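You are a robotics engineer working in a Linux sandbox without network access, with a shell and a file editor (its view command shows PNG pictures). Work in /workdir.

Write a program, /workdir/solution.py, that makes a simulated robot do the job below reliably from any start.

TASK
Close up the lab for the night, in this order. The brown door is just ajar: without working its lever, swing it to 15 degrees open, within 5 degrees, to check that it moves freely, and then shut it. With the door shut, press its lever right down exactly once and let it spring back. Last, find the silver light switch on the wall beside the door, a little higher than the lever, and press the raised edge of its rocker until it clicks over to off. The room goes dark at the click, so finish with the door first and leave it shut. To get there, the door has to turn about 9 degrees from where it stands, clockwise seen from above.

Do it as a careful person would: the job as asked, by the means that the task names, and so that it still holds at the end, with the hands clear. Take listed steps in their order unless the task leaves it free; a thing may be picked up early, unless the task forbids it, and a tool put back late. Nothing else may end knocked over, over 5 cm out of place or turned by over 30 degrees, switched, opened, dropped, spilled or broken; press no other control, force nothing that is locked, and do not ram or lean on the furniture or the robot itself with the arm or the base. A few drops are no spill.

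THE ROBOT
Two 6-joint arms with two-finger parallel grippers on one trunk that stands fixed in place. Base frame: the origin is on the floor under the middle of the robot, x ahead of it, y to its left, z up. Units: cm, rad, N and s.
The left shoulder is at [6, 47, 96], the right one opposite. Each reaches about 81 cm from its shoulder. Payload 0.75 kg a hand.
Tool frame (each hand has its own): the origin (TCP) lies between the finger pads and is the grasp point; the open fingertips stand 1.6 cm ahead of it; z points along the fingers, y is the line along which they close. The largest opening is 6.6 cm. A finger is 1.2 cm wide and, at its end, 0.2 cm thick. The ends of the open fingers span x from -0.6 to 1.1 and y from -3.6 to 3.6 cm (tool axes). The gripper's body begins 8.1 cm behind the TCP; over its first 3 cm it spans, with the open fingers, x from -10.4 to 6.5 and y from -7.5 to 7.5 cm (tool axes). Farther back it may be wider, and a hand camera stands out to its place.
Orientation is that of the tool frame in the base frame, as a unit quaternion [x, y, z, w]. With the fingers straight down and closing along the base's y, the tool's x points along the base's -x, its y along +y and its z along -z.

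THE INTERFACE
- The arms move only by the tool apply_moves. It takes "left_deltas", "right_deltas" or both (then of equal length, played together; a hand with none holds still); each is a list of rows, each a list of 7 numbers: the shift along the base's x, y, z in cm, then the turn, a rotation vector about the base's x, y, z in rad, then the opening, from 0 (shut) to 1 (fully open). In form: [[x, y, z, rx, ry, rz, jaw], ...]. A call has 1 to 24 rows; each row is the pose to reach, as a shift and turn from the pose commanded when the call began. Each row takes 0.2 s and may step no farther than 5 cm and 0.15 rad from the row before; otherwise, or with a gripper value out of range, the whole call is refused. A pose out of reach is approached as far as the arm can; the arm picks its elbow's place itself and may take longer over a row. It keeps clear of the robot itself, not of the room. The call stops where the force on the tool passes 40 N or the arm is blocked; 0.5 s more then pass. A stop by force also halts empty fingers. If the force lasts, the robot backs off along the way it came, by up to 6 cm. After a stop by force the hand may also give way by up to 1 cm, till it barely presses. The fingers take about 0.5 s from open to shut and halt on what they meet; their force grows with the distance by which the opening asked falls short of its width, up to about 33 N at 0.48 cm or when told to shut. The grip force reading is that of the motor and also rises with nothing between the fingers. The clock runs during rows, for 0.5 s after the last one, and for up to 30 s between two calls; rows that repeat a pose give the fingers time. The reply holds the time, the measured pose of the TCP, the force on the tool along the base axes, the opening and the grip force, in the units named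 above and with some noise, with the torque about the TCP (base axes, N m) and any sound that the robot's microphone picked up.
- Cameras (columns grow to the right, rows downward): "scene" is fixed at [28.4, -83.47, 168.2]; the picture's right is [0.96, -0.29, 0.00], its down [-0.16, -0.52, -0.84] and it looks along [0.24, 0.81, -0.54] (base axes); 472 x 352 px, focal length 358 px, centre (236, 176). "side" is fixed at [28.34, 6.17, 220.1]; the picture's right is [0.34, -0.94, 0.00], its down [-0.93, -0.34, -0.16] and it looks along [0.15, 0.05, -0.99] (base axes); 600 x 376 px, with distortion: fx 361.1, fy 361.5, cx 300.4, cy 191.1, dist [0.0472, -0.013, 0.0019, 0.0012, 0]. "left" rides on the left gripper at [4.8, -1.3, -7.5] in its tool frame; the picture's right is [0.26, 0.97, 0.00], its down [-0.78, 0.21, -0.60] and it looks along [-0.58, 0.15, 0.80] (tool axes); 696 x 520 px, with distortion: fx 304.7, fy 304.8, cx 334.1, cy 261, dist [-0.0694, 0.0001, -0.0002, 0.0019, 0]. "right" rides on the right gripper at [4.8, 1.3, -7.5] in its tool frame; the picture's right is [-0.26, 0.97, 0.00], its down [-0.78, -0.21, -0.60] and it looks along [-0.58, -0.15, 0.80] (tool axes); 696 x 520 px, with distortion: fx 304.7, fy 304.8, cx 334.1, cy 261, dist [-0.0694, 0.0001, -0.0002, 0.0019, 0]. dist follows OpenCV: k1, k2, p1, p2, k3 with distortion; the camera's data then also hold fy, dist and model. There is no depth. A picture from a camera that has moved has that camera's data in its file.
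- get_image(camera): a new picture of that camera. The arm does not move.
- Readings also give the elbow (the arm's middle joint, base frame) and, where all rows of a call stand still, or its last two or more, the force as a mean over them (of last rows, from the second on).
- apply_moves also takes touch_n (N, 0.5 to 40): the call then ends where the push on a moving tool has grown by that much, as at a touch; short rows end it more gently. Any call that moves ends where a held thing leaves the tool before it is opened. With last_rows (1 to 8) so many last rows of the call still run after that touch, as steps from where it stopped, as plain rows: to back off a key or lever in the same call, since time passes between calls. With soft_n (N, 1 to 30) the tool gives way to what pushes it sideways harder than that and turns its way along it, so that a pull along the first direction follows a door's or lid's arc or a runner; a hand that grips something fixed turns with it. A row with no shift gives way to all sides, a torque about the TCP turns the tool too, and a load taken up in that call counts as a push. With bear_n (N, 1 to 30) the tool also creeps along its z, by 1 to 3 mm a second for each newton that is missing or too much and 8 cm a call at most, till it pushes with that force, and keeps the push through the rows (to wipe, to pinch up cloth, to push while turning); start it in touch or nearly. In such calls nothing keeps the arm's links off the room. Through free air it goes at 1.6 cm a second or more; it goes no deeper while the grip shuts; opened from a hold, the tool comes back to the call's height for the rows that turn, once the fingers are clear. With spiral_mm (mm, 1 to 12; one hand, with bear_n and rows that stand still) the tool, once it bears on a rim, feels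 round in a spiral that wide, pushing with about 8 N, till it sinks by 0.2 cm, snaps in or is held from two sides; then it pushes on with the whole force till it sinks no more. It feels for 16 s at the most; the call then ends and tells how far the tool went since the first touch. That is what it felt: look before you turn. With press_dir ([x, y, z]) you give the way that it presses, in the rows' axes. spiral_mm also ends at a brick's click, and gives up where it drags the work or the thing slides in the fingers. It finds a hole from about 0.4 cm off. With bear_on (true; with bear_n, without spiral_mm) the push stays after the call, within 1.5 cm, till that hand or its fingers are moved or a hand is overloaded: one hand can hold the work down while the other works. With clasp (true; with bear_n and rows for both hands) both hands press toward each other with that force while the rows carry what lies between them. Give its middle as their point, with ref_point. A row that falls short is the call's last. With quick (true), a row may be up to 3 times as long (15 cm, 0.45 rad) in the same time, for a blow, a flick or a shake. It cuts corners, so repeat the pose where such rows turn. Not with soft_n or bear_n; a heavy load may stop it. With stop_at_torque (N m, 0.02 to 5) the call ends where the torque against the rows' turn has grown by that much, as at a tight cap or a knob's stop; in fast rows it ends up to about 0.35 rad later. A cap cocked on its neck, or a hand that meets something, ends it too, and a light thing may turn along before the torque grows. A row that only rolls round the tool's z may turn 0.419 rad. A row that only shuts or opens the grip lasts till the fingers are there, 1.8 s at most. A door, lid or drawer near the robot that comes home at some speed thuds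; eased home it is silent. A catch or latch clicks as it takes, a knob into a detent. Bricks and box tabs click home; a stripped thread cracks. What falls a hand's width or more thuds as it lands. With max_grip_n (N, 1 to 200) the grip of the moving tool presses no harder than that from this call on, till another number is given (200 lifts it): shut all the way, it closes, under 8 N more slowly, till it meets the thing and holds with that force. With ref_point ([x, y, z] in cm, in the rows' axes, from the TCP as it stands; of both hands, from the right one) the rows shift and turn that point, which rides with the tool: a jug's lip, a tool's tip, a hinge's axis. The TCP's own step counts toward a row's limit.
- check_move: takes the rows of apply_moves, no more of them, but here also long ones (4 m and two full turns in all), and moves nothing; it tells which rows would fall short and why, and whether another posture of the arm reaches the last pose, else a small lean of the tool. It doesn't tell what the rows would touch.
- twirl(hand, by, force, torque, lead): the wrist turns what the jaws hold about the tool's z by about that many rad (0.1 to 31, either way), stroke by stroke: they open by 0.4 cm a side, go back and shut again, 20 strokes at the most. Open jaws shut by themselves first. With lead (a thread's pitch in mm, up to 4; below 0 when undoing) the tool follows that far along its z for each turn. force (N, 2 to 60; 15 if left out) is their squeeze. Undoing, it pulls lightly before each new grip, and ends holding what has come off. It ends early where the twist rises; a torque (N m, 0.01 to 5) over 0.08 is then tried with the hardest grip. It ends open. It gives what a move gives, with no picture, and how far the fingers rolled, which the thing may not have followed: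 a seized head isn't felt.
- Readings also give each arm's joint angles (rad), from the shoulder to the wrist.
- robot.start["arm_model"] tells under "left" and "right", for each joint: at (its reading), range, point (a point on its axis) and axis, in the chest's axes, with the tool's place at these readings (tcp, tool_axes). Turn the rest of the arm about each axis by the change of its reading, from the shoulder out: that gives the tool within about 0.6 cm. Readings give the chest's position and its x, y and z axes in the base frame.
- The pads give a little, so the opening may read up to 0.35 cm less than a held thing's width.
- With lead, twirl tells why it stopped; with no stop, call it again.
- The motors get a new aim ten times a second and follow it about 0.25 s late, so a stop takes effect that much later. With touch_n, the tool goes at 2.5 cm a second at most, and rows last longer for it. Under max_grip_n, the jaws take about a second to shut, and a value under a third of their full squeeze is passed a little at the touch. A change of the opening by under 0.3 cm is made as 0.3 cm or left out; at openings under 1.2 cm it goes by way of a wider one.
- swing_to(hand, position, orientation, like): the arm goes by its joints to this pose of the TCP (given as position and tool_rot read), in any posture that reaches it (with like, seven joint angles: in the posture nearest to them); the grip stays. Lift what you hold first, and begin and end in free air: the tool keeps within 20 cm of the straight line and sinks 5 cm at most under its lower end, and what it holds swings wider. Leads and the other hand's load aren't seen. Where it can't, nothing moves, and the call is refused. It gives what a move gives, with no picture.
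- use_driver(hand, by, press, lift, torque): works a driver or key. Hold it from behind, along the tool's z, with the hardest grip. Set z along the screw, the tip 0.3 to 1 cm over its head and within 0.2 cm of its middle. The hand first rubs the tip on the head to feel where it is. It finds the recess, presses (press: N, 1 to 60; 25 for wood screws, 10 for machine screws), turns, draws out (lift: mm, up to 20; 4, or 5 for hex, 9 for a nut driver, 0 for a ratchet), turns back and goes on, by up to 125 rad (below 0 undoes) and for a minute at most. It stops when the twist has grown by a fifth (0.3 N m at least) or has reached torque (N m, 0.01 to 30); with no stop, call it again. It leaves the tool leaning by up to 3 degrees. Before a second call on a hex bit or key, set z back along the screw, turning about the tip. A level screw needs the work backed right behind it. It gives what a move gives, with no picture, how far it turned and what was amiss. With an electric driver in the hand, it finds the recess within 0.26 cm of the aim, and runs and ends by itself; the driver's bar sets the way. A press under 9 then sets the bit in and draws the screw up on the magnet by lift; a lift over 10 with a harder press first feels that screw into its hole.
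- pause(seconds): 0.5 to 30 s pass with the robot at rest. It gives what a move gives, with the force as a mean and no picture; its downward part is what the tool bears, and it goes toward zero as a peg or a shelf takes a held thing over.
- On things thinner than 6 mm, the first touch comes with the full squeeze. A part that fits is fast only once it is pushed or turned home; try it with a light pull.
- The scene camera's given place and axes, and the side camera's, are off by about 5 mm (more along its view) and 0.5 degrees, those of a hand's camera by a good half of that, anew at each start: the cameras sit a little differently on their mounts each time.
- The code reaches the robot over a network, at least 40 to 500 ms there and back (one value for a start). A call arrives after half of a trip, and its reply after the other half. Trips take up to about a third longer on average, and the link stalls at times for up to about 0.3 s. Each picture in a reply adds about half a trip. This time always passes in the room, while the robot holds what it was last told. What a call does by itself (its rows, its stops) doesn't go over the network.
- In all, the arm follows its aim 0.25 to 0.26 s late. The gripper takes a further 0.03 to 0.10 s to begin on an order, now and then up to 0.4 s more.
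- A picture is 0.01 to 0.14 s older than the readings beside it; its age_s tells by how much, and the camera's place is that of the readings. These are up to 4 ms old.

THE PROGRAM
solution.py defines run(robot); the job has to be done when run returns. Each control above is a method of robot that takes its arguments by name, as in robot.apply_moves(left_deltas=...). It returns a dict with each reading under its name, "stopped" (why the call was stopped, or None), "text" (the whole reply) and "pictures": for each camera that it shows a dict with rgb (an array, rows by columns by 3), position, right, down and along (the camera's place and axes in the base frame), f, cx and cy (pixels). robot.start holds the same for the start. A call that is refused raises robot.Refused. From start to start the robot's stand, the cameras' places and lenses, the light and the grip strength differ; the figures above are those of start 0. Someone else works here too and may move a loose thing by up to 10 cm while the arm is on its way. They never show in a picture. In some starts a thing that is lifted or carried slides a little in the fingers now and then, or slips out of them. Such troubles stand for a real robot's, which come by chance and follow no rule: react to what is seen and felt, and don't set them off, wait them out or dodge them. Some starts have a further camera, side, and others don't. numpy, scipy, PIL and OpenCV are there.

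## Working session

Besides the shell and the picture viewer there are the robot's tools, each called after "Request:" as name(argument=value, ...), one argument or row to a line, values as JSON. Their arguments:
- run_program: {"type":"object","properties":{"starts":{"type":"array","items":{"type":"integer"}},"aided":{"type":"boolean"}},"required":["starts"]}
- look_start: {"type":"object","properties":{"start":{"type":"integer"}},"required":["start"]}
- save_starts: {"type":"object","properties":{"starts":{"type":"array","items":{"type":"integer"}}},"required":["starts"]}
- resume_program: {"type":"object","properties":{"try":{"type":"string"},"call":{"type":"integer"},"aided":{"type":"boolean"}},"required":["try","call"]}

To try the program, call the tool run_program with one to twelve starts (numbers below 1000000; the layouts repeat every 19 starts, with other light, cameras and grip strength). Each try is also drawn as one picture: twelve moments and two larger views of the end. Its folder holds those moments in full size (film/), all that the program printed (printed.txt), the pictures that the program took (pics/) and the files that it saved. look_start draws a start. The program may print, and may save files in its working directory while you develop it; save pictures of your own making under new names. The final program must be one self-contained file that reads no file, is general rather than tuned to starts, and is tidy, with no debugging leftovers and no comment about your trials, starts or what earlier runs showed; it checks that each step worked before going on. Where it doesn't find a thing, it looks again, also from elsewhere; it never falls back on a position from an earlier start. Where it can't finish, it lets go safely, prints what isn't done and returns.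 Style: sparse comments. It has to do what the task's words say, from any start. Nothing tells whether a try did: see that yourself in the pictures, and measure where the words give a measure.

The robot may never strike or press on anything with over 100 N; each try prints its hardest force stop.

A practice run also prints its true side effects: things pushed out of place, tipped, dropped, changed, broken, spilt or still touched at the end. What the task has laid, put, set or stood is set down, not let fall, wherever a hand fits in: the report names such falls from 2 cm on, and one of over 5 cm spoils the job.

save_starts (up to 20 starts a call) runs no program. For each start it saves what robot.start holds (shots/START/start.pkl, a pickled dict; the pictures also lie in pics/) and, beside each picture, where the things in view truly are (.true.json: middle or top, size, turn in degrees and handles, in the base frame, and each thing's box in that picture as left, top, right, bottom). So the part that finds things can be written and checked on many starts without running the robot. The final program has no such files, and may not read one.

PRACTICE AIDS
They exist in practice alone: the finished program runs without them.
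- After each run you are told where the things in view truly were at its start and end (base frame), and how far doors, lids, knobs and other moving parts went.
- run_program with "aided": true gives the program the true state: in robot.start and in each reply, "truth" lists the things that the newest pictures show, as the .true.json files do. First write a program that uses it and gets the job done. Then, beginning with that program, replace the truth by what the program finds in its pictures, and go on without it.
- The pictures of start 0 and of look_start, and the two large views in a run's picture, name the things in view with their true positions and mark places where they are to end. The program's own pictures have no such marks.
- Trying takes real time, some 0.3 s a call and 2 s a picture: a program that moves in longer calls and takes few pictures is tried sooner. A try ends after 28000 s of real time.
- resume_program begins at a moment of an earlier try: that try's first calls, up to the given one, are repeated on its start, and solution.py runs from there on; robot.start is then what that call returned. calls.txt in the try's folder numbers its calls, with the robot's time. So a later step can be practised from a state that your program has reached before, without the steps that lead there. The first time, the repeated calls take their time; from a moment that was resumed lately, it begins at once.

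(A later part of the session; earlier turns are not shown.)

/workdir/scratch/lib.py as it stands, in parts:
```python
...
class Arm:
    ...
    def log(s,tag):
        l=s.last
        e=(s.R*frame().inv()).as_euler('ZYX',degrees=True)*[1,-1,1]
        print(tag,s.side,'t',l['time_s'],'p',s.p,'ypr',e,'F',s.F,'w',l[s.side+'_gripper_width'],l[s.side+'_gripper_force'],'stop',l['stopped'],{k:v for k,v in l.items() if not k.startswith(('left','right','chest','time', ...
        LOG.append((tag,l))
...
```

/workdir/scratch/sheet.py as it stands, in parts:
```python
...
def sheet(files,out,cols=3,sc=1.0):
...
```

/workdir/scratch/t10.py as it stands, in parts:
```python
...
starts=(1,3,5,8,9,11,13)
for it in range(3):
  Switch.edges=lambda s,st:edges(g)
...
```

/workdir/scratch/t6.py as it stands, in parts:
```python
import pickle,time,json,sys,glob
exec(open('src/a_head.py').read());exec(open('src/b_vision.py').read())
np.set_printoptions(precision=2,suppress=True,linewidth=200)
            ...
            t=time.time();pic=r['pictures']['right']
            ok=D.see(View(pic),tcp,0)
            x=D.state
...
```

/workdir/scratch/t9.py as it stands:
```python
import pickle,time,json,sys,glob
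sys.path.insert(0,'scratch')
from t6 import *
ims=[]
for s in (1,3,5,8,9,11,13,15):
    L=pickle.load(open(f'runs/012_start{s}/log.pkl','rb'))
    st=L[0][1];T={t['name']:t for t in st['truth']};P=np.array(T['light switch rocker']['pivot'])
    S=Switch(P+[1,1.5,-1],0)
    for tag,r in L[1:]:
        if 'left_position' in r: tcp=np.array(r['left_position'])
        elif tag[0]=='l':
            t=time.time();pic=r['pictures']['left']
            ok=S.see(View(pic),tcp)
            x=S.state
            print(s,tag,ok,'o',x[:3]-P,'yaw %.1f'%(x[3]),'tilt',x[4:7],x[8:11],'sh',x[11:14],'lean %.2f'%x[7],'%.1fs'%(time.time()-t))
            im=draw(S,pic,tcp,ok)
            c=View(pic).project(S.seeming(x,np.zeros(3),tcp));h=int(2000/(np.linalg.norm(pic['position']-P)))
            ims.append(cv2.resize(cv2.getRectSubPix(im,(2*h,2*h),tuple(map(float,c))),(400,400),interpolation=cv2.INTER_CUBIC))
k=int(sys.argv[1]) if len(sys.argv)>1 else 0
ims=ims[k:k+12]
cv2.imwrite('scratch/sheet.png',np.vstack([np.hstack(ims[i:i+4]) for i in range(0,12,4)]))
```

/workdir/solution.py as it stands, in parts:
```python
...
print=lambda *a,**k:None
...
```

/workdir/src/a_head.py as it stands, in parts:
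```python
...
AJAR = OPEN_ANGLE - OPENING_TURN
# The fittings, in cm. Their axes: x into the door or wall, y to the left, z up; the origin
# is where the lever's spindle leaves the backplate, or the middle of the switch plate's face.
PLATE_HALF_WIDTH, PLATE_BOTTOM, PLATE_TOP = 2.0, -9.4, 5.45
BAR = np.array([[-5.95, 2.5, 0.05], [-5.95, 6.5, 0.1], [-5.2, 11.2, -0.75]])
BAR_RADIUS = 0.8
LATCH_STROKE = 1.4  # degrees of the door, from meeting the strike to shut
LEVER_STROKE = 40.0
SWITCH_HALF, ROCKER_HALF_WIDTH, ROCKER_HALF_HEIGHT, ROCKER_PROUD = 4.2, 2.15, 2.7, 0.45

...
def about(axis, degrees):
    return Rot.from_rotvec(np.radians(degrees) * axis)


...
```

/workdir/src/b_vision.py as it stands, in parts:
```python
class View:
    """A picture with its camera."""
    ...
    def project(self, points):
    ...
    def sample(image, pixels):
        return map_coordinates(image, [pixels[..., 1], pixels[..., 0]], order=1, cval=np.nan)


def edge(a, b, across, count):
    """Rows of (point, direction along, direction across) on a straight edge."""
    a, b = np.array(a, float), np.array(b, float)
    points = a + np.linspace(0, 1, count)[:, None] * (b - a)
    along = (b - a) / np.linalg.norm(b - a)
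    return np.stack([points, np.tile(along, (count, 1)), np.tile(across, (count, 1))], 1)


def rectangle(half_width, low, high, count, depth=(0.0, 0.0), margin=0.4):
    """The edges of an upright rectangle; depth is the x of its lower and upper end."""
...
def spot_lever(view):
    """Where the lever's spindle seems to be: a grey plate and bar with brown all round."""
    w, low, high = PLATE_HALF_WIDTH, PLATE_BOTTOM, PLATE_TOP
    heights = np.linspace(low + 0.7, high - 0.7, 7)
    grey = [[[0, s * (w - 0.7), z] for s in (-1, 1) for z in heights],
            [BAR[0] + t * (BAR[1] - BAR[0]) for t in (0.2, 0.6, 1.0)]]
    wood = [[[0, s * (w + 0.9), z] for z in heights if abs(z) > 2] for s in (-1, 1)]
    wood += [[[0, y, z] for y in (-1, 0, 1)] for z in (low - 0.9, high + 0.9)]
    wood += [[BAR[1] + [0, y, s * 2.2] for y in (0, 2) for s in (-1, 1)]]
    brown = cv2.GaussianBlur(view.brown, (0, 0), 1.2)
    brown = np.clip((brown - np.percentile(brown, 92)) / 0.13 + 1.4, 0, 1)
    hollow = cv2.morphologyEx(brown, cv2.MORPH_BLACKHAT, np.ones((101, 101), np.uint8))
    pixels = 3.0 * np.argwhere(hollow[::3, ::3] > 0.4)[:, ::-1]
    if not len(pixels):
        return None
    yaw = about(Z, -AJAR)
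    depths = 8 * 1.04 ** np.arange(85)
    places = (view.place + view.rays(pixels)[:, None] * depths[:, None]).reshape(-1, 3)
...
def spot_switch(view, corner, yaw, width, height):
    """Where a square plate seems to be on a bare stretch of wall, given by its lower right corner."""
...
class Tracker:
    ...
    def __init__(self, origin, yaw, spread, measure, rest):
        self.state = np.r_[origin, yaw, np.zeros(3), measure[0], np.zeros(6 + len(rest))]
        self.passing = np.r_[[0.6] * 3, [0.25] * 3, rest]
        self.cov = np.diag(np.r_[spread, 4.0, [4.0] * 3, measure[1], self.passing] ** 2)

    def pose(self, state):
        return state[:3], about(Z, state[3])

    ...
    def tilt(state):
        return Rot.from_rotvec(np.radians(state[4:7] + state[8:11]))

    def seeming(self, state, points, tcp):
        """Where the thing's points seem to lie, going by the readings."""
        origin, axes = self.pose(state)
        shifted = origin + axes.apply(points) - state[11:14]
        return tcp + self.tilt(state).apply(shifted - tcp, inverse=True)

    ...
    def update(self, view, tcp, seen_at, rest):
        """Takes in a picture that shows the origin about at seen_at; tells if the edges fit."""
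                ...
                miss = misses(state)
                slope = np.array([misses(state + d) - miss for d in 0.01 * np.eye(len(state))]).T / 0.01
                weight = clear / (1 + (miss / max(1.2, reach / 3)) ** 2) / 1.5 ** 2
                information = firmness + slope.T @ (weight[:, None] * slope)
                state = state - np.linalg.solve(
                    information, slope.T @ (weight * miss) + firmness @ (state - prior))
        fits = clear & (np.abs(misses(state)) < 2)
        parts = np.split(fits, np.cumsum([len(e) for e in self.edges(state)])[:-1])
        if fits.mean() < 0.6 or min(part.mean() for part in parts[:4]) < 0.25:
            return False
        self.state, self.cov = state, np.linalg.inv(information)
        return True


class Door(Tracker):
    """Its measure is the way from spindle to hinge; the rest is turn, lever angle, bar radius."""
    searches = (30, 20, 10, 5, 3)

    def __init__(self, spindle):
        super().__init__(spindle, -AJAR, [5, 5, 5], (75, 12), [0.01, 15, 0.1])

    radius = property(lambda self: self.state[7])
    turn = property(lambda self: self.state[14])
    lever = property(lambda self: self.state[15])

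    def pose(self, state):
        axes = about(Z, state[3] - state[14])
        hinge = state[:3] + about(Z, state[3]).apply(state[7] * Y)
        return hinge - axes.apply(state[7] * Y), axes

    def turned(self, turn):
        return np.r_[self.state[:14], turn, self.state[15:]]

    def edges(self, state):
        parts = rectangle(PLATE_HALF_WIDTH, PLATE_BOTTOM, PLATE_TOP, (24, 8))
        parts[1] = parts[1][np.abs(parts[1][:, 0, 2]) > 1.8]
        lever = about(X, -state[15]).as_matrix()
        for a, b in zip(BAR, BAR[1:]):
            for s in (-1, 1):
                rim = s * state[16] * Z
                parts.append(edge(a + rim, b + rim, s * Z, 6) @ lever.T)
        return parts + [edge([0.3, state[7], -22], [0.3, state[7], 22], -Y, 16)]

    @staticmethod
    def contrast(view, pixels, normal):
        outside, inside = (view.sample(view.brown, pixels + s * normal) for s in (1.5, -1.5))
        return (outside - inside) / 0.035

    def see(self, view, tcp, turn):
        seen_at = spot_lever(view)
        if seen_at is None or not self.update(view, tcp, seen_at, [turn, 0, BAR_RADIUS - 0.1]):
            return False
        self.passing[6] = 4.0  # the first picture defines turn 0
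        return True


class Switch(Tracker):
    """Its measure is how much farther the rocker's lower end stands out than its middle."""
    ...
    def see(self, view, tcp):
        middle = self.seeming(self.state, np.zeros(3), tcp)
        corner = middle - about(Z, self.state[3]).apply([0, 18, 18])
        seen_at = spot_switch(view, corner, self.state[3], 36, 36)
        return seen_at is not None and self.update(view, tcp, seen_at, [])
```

View /workdir/scratch/sheet.png

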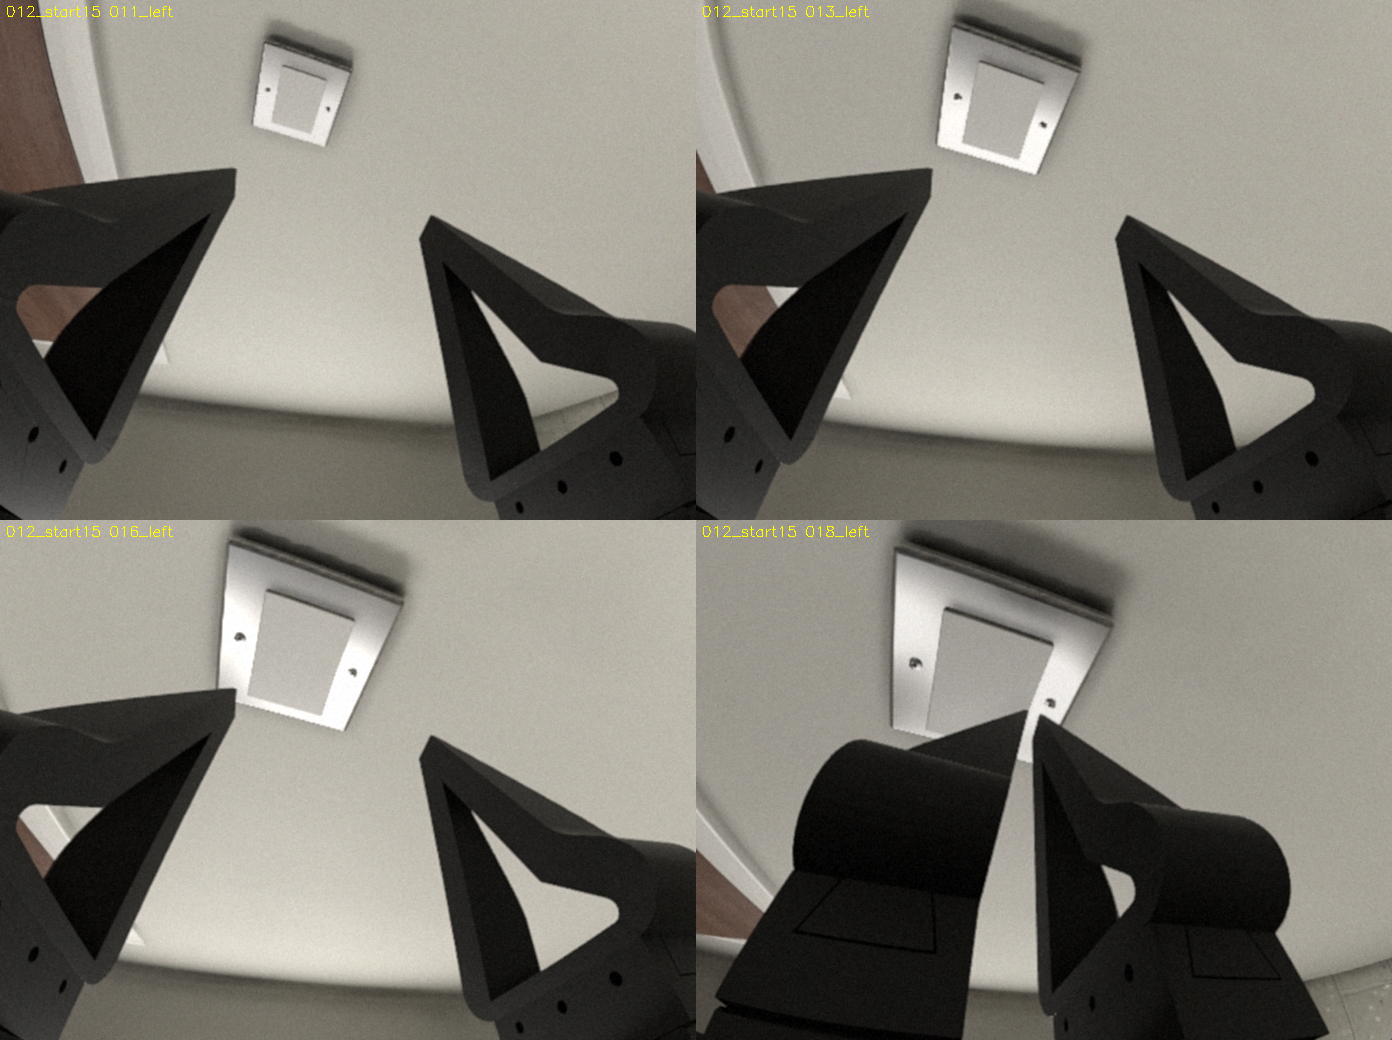

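```bash
cd /workdir && sed -i 's/^g=np.array.*/g=np.array([4.0,4.0,0,2.1,-2.9,3.0,-0.7,-0.2])/; s/for it in range(3)/for it in range(4)/' scratch/t10.py && python scratch/t10.py 2>&1 | grep -vi warn
```

```text
{'pw': 4.02, 'ph': 4.05, 'face': 0.26, 'rw': 2.17, 'zl': -2.82, 'zh': 2.78, 'xl': -0.23, 'xh': -0.47}
{'pw': 4.05, 'ph': 4.13, 'face': 0.46, 'rw': 2.18, 'zl': -2.87, 'zh': 2.65, 'xl': 0.01, 'xh': -0.59}
{'pw': 4.05, 'ph': 4.21, 'face': 0.51, 'rw': 2.16, 'zl': -2.97, 'zh': 2.48, 'xl': 0.02, 'xh': -0.76}
{'pw': 4.07, 'ph': 4.37, 'face': 0.61, 'rw': 2.17, 'zl': -3.11, 'zh': 2.55, 'xl': 0.2, 'xh': -0.65}
[[-1.05 -3.32 -1.8   0.32 -0.38 -1.2 ]
 [ 3.25 -1.73 -3.18 -0.41 -1.36 -0.37]
 [ 0.94 -0.92 -1.5  -0.06 -0.62  0.03]
 [-1.17  3.31  0.49 -0.39  0.06  1.52]
 [ 0.1   3.38 -0.49  0.05 -0.7   1.74]
 [-1.91 -0.59  0.66  0.12  0.52  0.47]
 [-0.99 -0.35  1.73  0.18  1.1   0.01]]
[[-0.04  0.22  0.06  0.04  0.   -0.01]
 [ 0.   -0.25  0.02 -0.03 -0.   -0.05]
 [ 0.04  0.03 -0.09 -0.01 -0.    0.06]]
[ 0.04 -0.23  0.04  0.15  0.06  0.11  0.05 -0.07  0.14  0.    0.1  -0.14 -0.13 -0.3 ] 0.6 0.85
[ 0.25 -0.05  0.1   0.1   0.02  0.02  0.01  0.04  0.08  0.05 -0.15 -0.02 -0.14 -0.16] 0.54 0.92
[ 0.28 -0.06 -0.2  -0.03  0.08 -0.02 -0.35 -0.2  -0.01  0.18 -0.05 -0.23  0.09  0.17] 0.96 0.95
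[-0.1  -0.04  0.03 -0.09  0.11 -0.1   0.05  0.07 -0.03 -0.04  0.02  0.12  0.02  0.03] 1.05 0.84
[ 0.3  -0.19 -0.16  0.02  0.06  0.03  0.14 -0.01] 0.44 0.92
[-0.08 -0.36 -0.34 -0.07  0.27  0.24  0.28  0.09] 0.57 0.85
[-0.16  0.12  0.45  0.27  0.51 -0.24  0.81 -0.24] 1.13 0.29
[-0.06  0.02  0.07  0.11 -0.06 -0.03  0.55  0.17] 0.89 0.33
```

```bash
cd /workdir && cat > scratch/t11.py <<'E'
import sys;sys.path.insert(0,'scratch')
from t6 import *
ims=[]
for s in (1,11):
    L=pickle.load(open(f'runs/012_start{s}/log.pkl','rb'))
    st=L[0][1];T={t['name']:t for t in st['truth']};P=np.array(T['light switch rocker']['pivot'])
    S=Switch(P,0);Switch.edges=lambda s,st:rectangle(4.0,-4.0,4.0,(14,14))
    for tag,r in L[1:]:
        if 'left_position' in r: tcp=np.array(r['left_position'])
        elif tag in('l1','l2','l3'):
            pic=r['pictures']['left'];v=View(pic);ok=S.see(v,tcp)
            z,y=np.mgrid[5.5:-5.5:-0.02,5.5:-5.5:-0.02]
            px=v.project(S.seeming(S.state,np.stack([0*y,y,z],-1).reshape(-1,3),tcp)).reshape(*y.shape,2).astype(np.float32)
            im=cv2.remap(np.ascontiguousarray(np.uint8(pic['rgb'])[...,::-1]),px[...,0],px[...,1],cv2.INTER_CUBIC)
            for k in range(-5,6):
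                c=int((5.5-k)/0.02);cv2.line(im,(c,0),(c,10),(0,255,255));cv2.line(im,(0,c),(10,c),(0,255,255));cv2.line(im,(270,c),(280,c),(0,0,255));cv2.line(im,(c,270),(c,280),(0,0,255))
            print(s,tag,ok,'cam',S.pose(S.state)[1].apply(tcp+S.tilt(S.state).apply(v.place-tcp)-S.state[:3],inverse=True),S.state[:3]-P,S.state[3:7])
            ims.append(im)
cv2.imwrite('scratch/sheet.png',np.vstack([np.hstack(ims[i:i+3]) for i in range(0,6,3)]))
E
python scratch/t11.py
```

```text
1 l1 True cam [-30.51  -1.64 -13.49] [-0.09  0.69 -0.25] [ 0.48 -1.48  1.11 -0.77]
1 l2 True cam [-20.54  -2.11  -9.92] [-0.05  0.6  -0.17] [ 0.35 -1.4   1.11 -0.93]
1 l3 True cam [-14.43  -1.85  -8.47] [-0.04  0.55 -0.08] [ 0.31 -1.35  0.96 -1.06]
11 l1 True cam [-30.49  -0.8  -13.04] [-0.09 -0.89 -0.89] [-0.24 -1.67  1.1   0.62]
11 l2 True cam [-20.33  -1.12  -9.43] [-0.1  -0.65 -0.69] [ 0.1  -1.86  0.79  1.06]
11 l3 True cam [-14.51  -1.02  -7.91] [-0.07 -0.55 -0.63] [ 0.42 -1.93  0.77  1.29]
```

View /workdir/scratch/sheet.png

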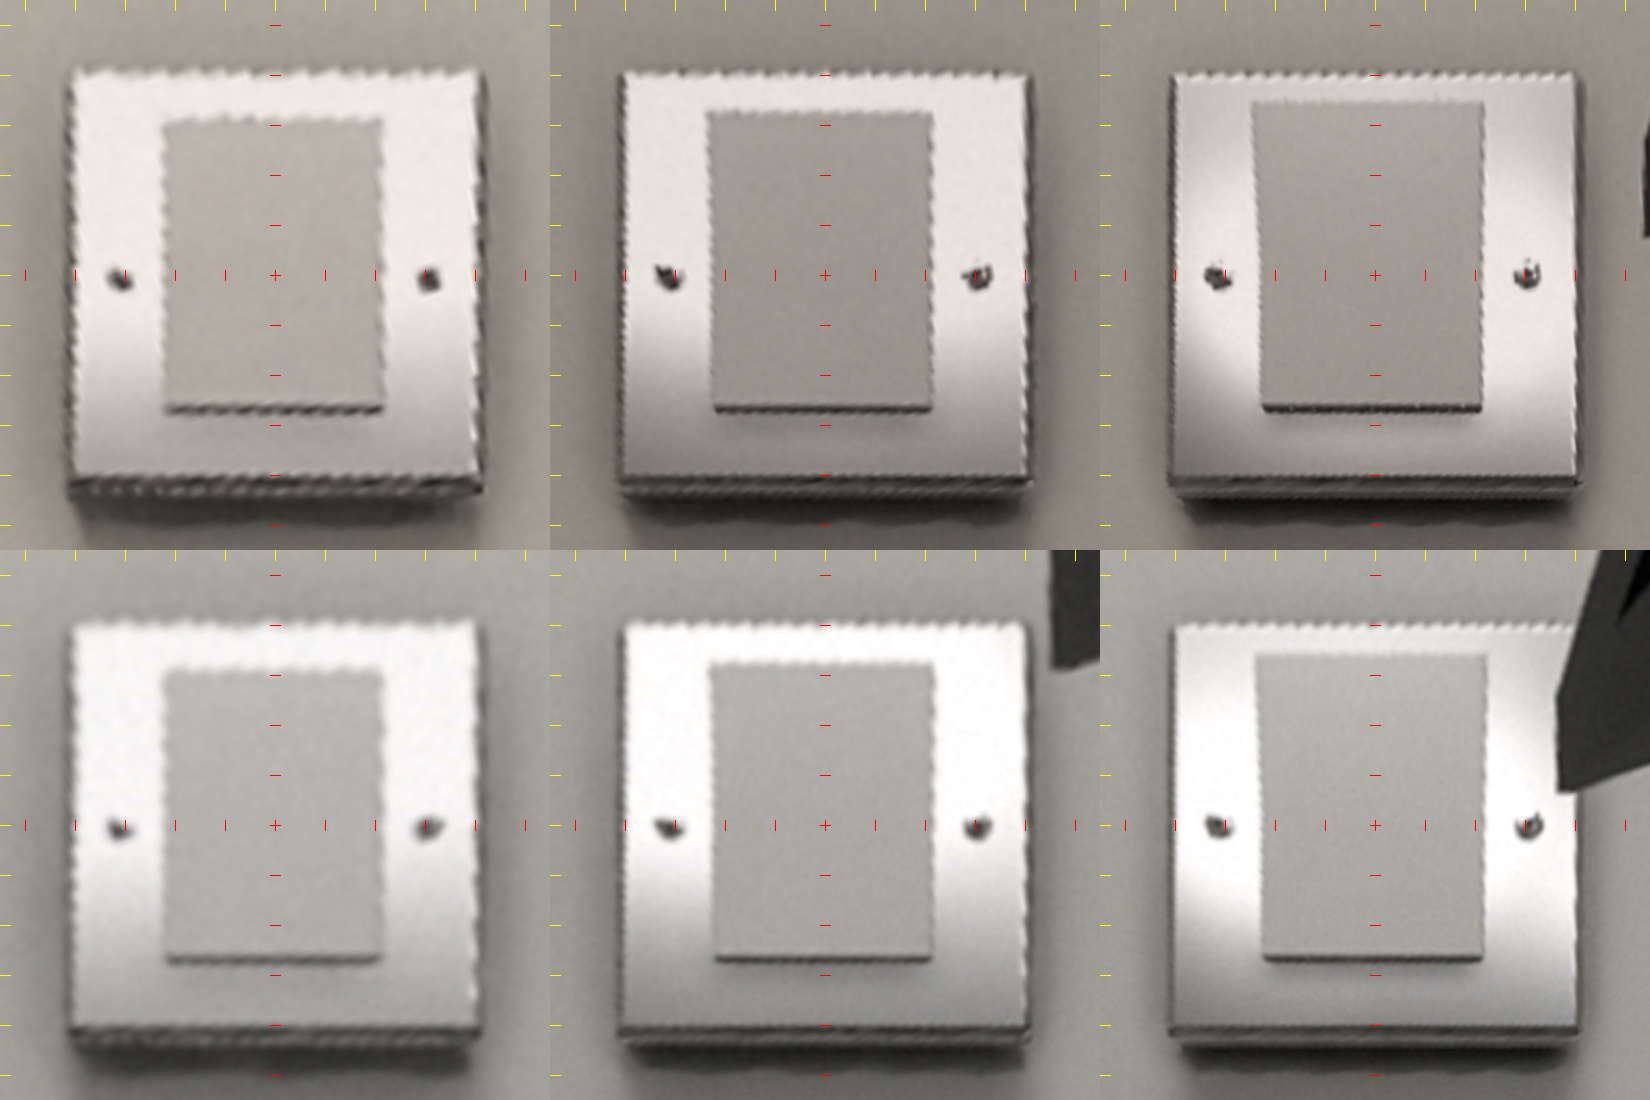

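```bash
cd /workdir && python - <<'E'
s=open('src/a_head.py').read()
s=s.replace("""# is where the lever's spindle leaves the backplate, or the middle of the switch plate's face.
PLATE_HALF_WIDTH, PLATE_BOTTOM, PLATE_TOP = 2.0, -9.4, 5.45
BAR = np.array([[-5.95, 2.5, 0.05], [-5.95, 6.5, 0.1], [-5.2, 11.2, -0.75]])
BAR_RADIUS = 0.8
""","""# is where the lever's spindle leaves the door's face, or the middle of the switch plate's face.
PLATE_HALF_WIDTH, PLATE_BOTTOM, PLATE_TOP = 2.1, -9.45, 5.8
BAR = np.array([[-6.15, 2.3, 0.0], [-6.25, 6.3, 0.0], [-5.8, 11.0, -0.75]])
BAR_RADIUS = 0.7
""").replace("= 4.2, 2.15, 2.7, 0.45","= 4.0, 2.13, 2.67, 0.67")
open('src/a_head.py','w').write(s)
s=open('src/b_vision.py').read()
s=s.replace("""    wood += [[BAR[1] + [0, y, s * 2.2] for y in (0, 2) for s in (-1, 1)]]
""","")
s=s.replace("self.passing = np.r_[[0.6] * 3, [0.25] * 3, rest]","self.passing = np.r_[[0.4] * 3, [0.15] * 3, rest]")
a=s.index('class Door')
s=s[:a]+'''class Door(Tracker):
    """Its measure is the way from spindle to hinge; the rest is its turn and the lever's."""
    searches = (30, 20, 10, 5, 3)

    def __init__(self, spindle):
        super().__init__(spindle, -AJAR, [5, 5, 5], (75, 10), [0.01, 15])

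    radius = property(lambda self: self.state[7])
    turn = property(lambda self: self.state[14])
    lever = property(lambda self: self.state[15])

    def pose(self, state):
        axes = about(Z, state[3] - state[14])
        hinge = state[:3] + about(Z, state[3]).apply(state[7] * Y)
        return hinge - axes.apply(state[7] * Y), axes

    def turned(self, turn):
        return np.r_[self.state[:14], turn, 0.0]

    def edges(self, state):
        parts = rectangle(PLATE_HALF_WIDTH, PLATE_BOTTOM, PLATE_TOP, (24, 8))
        parts[1] = parts[1][np.abs(parts[1][:, 0, 2]) > 1.8]
        bar = np.concatenate([edge(a + s * BAR_RADIUS * Z, b + s * BAR_RADIUS * Z, s * Z, 6)
                              for a, b in zip(BAR, BAR[1:]) for s in (-1, 1)])
        hinge_side = edge([0, state[7], -22], [0, state[7], 22], -Y, 16)
        return parts + [bar @ about(X, state[15]).as_matrix(), hinge_side]

    @staticmethod
    def contrast(view, pixels, normal):
        outside, inside = (view.sample(view.brown, pixels + s * normal) for s in (1.5, -1.5))
        return (outside - inside) / 0.035

    def see(self, view, tcp, turn):
        expected = self.seeming(self.turned(turn), np.zeros(3), tcp)
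        places = [place for place in (spot_lever(view), expected) if place is not None]
        return any(self.update(view, tcp, place, [turn, lever])
                   for place in places for lever in (0, 14, 28))


class Switch(Tracker):
    """Its measure is how much farther the rocker's upper end stands out than its middle."""
    searches = (8, 6, 4, 3)

    def __init__(self, middle, yaw):
        super().__init__(middle, yaw, [2, 4, 4], (0, 0.4), [])

    lean = property(lambda self: self.state[7])

    def edges(self, state):
        depth = (-ROCKER_PROUD + state[7], -ROCKER_PROUD - state[7])
        rocker = rectangle(ROCKER_HALF_WIDTH, -ROCKER_HALF_HEIGHT, ROCKER_HALF_HEIGHT,
                           (8, 8), depth, 0.2)
        plate = rectangle(SWITCH_HALF, -SWITCH_HALF, SWITCH_HALF, (14, 14))
        return plate + [np.concatenate(rocker)]

    @staticmethod
    def contrast(view, pixels, normal):
        outside, inside = (np.exp(view.sample(view.grey, pixels + s * normal)) for s in (1, -1))
        drop = (inside - outside) / (0.02 * np.exp(np.median(view.grey)))
        return np.maximum(drop, -0.5 * drop)

    def see(self, view, tcp):
        expected = self.seeming(self.state, np.zeros(3), tcp)
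        corner = expected - about(Z, self.state[3]).apply([0, 18, 18])
        places = (spot_switch(view, corner, self.state[3], 36, 36), expected)
        return any(self.update(view, tcp, place, []) for place in places if place is not None)

'''
s=s.replace("min(part.mean() for part in parts[:4]) < 0.25","min(part.mean() for part in parts[:5]) < 0.3")
s=s.replace("        self.state, self.cov = state, np.linalg.inv(information)\n","        self.state, self.cov = state, np.linalg.inv(information)\n        self.quality = [part.mean() for part in parts]\n")
open('src/b_vision.py','w').write(s)
E
sed -i "s/ok=D.see(View(pic),tcp,0)/ok=D.see(View(pic),tcp,0);D.passing[6]=4/; s/'%.1fs'%(time.time()-t))/np.array(D.quality),'%.1fs'%(time.time()-t))/; s/,'sh',x\[11:14\]//; s/x\[4:7\],x\[8:11\]/x[4:7]/" scratch/t6.py
sed -i "s/'%.1fs'%(time.time()-t))/np.array(S.quality))/; s/elif tag\[0\]=='l':/elif tag in('l1','l2','l3'):/" scratch/t9.py
python scratch/t6.py; python scratch/t9.py 12
```

```text
1 r1 True o [ 0.76  1.26 -0.31] yaw -5.1 tilt [ 0.45 -1.68 -1.37] R 70.6 [-0.   -0.37] tgt [-4.94  3.79 -0.31] [1.   1.   1.   1.   0.92 0.94] 1.0s
1 r2 True o [ 0.72  1.36 -0.29] yaw -4.6 tilt [ 0.5  -1.66 -1.13] R 69.3 [ 0.05 -0.23] tgt [-4.99  3.83 -0.27] [1.   1.   1.   1.   0.92 1.  ] 1.6s
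1 r3 True o [ 0.7   1.34 -0.28] yaw -4.9 tilt [ 0.6  -1.62 -1.17] R 70.0 [ 0.06 -0.27] tgt [-5.    3.83 -0.27] [1.   1.   1.   1.   0.83 0.81] 1.9s
3 r1 True o [-0.21 -1.11 -0.05] yaw -6.9 tilt [-3.1   0.02  0.84] R 71.7 [ 0.  -0.8] tgt [-5.83  1.59 -0.05] [1.   1.   1.   1.   0.88 1.  ] 2.4s
3 r2 True o [-0.13 -0.95 -0.07] yaw -6.5 tilt [-3.29  0.15  1.22] R 71.8 [-0.04 -0.63] tgt [-5.77  1.71 -0.07] [0.96 1.   1.   1.   0.67 1.  ] 2.6s
3 r3 True o [-0.15 -0.88 -0.08] yaw -6.2 tilt [-3.4   0.16  1.4 ] R 71.5 [-0.02 -0.46] tgt [-5.81  1.76 -0.07] [0.92 0.94 1.   1.   0.79 1.  ] 2.8s
5 r1 True o [ 0.39 -1.83 -0.42] yaw -6.3 tilt [-1.61 -1.71  0.84] R 67.2 [-0.   -0.39] tgt [-5.25  0.81 -0.42] [1.   1.   1.   1.   0.83 1.  ] 1.1s
5 r2 True o [ 0.46 -1.3  -0.42] yaw -6.0 tilt [-1.72 -1.73  2.15] R 69.8 [ 0.04 -0.38] tgt [-5.19  1.33 -0.42] [0.83 1.   1.   1.   0.83 1.  ] 2.2s
5 r3 True o [ 0.47 -1.26 -0.41] yaw -5.9 tilt [-1.75 -1.8   2.26] R 69.8 [ 0.04 -0.47] tgt [-5.19  1.34 -0.4 ] [0.67 1.   0.88 1.   0.83 1.  ] 3.0s
8 r1 True o [0.11 1.86 0.52] yaw -4.5 tilt [ 2.73  0.54 -1.9 ] R 70.6 [-0.   -0.33] tgt [-5.61  4.32  0.52] [1.   1.   1.   1.   0.88 1.  ] 3.3s
8 r2 True o [0.06 1.73 0.54] yaw -4.8 tilt [ 2.81  0.49 -2.15] R 70.2 [ 0.04 -0.15] tgt [-5.64  4.21  0.54] [0.92 1.   0.88 1.   0.75 0.94] 3.1s
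8 r3 True o [0.04 1.67 0.51] yaw -5.3 tilt [ 2.89  0.54 -2.32] R 71.4 [ 0.05 -0.28] tgt [-5.64  4.2   0.48] [1.   1.   1.   1.   0.79 0.38] 3.4s
9 r1 True o [-0.72 -0.29  0.39] yaw -5.5 tilt [3.12 0.74 0.15] R 71.0 [ 0.  -0.1] tgt [-6.4   2.26  0.39] [1.   1.   1.   1.   0.92 1.  ] 1.7s
9 r2 True o [-0.73 -0.36  0.39] yaw -5.8 tilt [ 3.25  0.71 -0.02] R 71.3 [-0.  -0.2] tgt [-6.4   2.22  0.39] [1.   1.   1.   1.   0.79 1.  ] 2.1s
9 r3 True o [-0.78 -0.34  0.4 ] yaw -5.5 tilt [3.33 0.74 0.07] R 70.3 [ 0.05 -0.08] tgt [-6.46  2.22  0.4 ] [0.92 1.   1.   1.   0.79 0.94] 2.3s
11 r1 True o [0.73 0.1  0.14] yaw -5.9 tilt [2.02 0.02 0.13] R 70.4 [-0.   -0.27] tgt [-4.93  2.69  0.14] [1.   1.   1.   1.   0.92 1.  ] 1.1s
11 r2 True o [0.69 0.24 0.17] yaw -5.5 tilt [ 2.09 -0.05  0.46] R 70.0 [ 0.05 -0.31] tgt [-4.99  2.8   0.18] [1.   1.   1.   1.   0.92 1.  ] 1.5s
11 r3 True o [0.64 0.26 0.18] yaw -5.5 tilt [ 2.16 -0.06  0.55] R 70.1 [ 0.09 -0.43] tgt [-5.03  2.83  0.18] [1.   1.   1.   1.   0.79 0.94] 2.8s
13 r1 True o [ 0.42 -0.89 -0.13] yaw -6.2 tilt [ 3.68 -1.49  0.95] R 70.9 [-0.   -0.54] tgt [-5.22  1.73 -0.13] [1.   1.   1.   1.   0.92 0.94] 1.2s
13 r2 True o [ 0.56 -0.72 -0.13] yaw -5.8 tilt [ 3.63 -1.56  1.45] R 71.2 [-0.08 -0.29] tgt [-5.1   1.88 -0.14] [0.96 1.   1.   1.   0.88 0.94] 2.1s
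13 r3 True o [ 0.65 -0.76 -0.12] yaw -6.0 tilt [ 3.6  -1.58  1.39] R 71.9 [-0.16 -0.36] tgt [-5.    1.85 -0.12] [0.75 1.   0.75 1.   0.79 0.81] 2.3s
15 r1 True o [ 0.28  1.56 -0.44] yaw -5.1 tilt [-4.53 -0.01 -2.53] R 70.9 [-0.   -0.46] tgt [-5.42  4.08 -0.44] [0.96 1.   1.   1.   0.92 1.  ] 1.7s
15 r2 True o [ 0.2   1.54 -0.41] yaw -4.9 tilt [-4.43  0.01 -2.55] R 69.8 [ 0.07 -0.45] tgt [-5.5   4.04 -0.39] [1.   1.   1.   1.   0.83 0.88] 2.2s
15 r3 True o [ 0.18  1.53 -0.43] yaw -5.0 tilt [-4.35  0.06 -2.54] R 69.9 [ 0.09 -0.66] tgt [-5.52  4.04 -0.45] [0.96 0.94 1.   1.   0.83 0.06] 2.1s
1 l1 True o [-0.05  0.8  -0.37] yaw 0.8 tilt [-1.47  1.39 -0.53] [-0.01  0.01 -0.01] sh [ 0.01  0.   -0.  ] lean 0.24 [1. 1. 1. 1. 1.]
1 l2 True o [-0.05  0.6  -0.2 ] yaw 0.3 tilt [-1.44  1.15 -0.96] [0.   0.06 0.03] sh [-0.01  0.01 -0.04] lean 0.30 [1. 1. 1. 1. 1.]
1 l3 True o [-0.05  0.54 -0.08] yaw 0.2 tilt [-1.38  0.93 -1.1 ] [0.04 0.02 0.02] sh [-0.03  0.01 -0.07] lean 0.33 [1. 1. 1. 1. 1.]
3 l1 True o [ 0.3   2.17 -0.42] yaw 1.1 tilt [ 2.73  1.84 -1.47] [ 0.03  0.02 -0.01] sh [ 0. -0. -0.] lean 0.14 [1.   1.   1.   1.   0.97]
3 l2 True o [ 0.27  1.85 -0.08] yaw 0.0 tilt [ 2.95  1.26 -2.05] [0.08 0.08 0.08] sh [-0.01  0.01 -0.05] lean 0.25 [1. 1. 1. 1. 1.]
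3 l3 True o [0.31 1.76 0.08] yaw -0.1 tilt [ 3.1   0.92 -2.24] [ 0.1  -0.03  0.06] sh [-0.08  0.01 -0.08] lean 0.30 [1. 1. 1. 1. 1.]
5 l1 True o [ 0.53  1.13 -0.72] yaw 0.9 tilt [ 0.82  0.98 -0.73] [ 0.01  0.01 -0.01] sh [ 0.  0. -0.] lean 0.21 [1. 1. 1. 1. 1.]
5 l2 True o [ 0.51  0.77 -0.33] yaw -0.1 tilt [ 0.98  0.31 -1.42] [0.06 0.05 0.07] sh [-0.03  0.01 -0.06] lean 0.29 [1. 1. 1. 1. 1.]
5 l3 True o [ 0.56  0.77 -0.25] yaw -0.1 tilt [ 1.07  0.24 -1.41] [0.08 0.06 0.04] sh [-0.07 -0.   -0.07] lean 0.32 [1. 1. 1. 1. 1.]
8 l1 True o [ 0.63 -0.17 -0.92] yaw 0.6 tilt [-0.72  0.87  0.09] [-0.01  0.01  0.  ] sh [ 0.  0. -0.] lean 0.21 [1. 1. 1. 1. 1.]
8 l2 True o [ 0.64 -0.23 -0.6 ] yaw 0.4 tilt [-0.79  0.34 -0.04] [-0.02  0.04  0.01] sh [-0.03  0.   -0.05] lean 0.30 [1.   1.   1.   1.   0.97]
8 l3 True o [ 0.65 -0.27 -0.47] yaw 0.3 tilt [-0.79  0.1  -0.15] [-0.    0.04  0.01] sh [-0.05  0.01 -0.09] lean 0.34 [1. 1. 1. 1. 1.]
9 l1 True o [ 0.19  0.92 -1.41] yaw 0.9 tilt [ 0.43  1.5  -0.67] [ 0.    0.02 -0.01] sh [0. 0. 0.] lean 0.19 [1. 1. 1. 1. 1.]
9 l2 True o [ 0.15  0.56 -1.01] yaw 0.0 tilt [ 0.56  0.85 -1.4 ] [0.03 0.1  0.05] sh [-0.02  0.01 -0.07] lean 0.29 [1. 1. 1. 1. 1.]
9 l3 True o [ 0.18  0.54 -0.89] yaw -0.1 tilt [ 0.57  0.7  -1.45] [0.01 0.08 0.03] sh [-0.06  0.   -0.09] lean 0.33 [1. 1. 1. 1. 1.]
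11 l1 True o [-0.09 -0.62 -0.98] yaw -0.2 tilt [-1.86  1.26  1.19] [-0.02  0.01  0.01] sh [ 0.01  0.   -0.  ] lean 0.23 [1. 1. 1. 1. 1.]
11 l2 True o [-0.1  -0.55 -0.72] yaw -0.1 tilt [-2.04  0.85  1.28] [-0.07  0.06 -0.02] sh [-0.02 -0.   -0.05] lean 0.30 [1. 1. 1. 1. 1.]
11 l3 True o [-0.07 -0.52 -0.63] yaw 0.3 tilt [-2.03  0.74  1.35] [-0.04  0.05 -0.07] sh [-0.04 -0.01 -0.07] lean 0.32 [0.64 1.   1.   1.   1.  ]
13 l1 True o [ 0.4  -1.46 -0.7 ] yaw -0.5 tilt [-0.66  1.83  1.86] [-0.01  0.02  0.02] sh [ 0.  0. -0.] lean 0.14 [1.   1.   1.   1.   0.97]
13 l2 True o [ 0.34 -1.16 -0.35] yaw 0.1 tilt [-0.93  1.07  2.43] [-0.09 -0.   -0.05] sh [-0.01 -0.01 -0.02] lean 0.28 [1. 1. 1. 1. 1.]
13 l3 True o [ 0.31 -1.2  -0.22] yaw 0.4 tilt [-1.02  0.74  2.28] [-0.14 -0.02 -0.08] sh [-0.01  0.01 -0.05] lean 0.32 [0.64 1.   1.   1.   1.  ]
15 l1 True o [ 1.4  -1.87 -1.49] yaw -0.8 tilt [-3.77 -0.92  2.2 ] [-0.04 -0.01  0.02] sh [-0.  0.  0.] lean 0.21 [1.   1.   1.   1.   0.97]
15 l2 True o [ 1.39 -1.58 -1.16] yaw -0.1 tilt [-3.98 -1.49  2.72] [-0.08  0.05 -0.05] sh [-0.02 -0.01 -0.05] lean 0.28 [1. 1. 1. 1. 1.]
15 l3 True o [ 1.43 -1.52 -1.04] yaw 0.5 tilt [-4.01 -1.69  2.85] [-0.1   0.04 -0.11] sh [-0.07 -0.01 -0.08] lean 0.31 [0.93 1.   1.   0.93 1.  ]
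```

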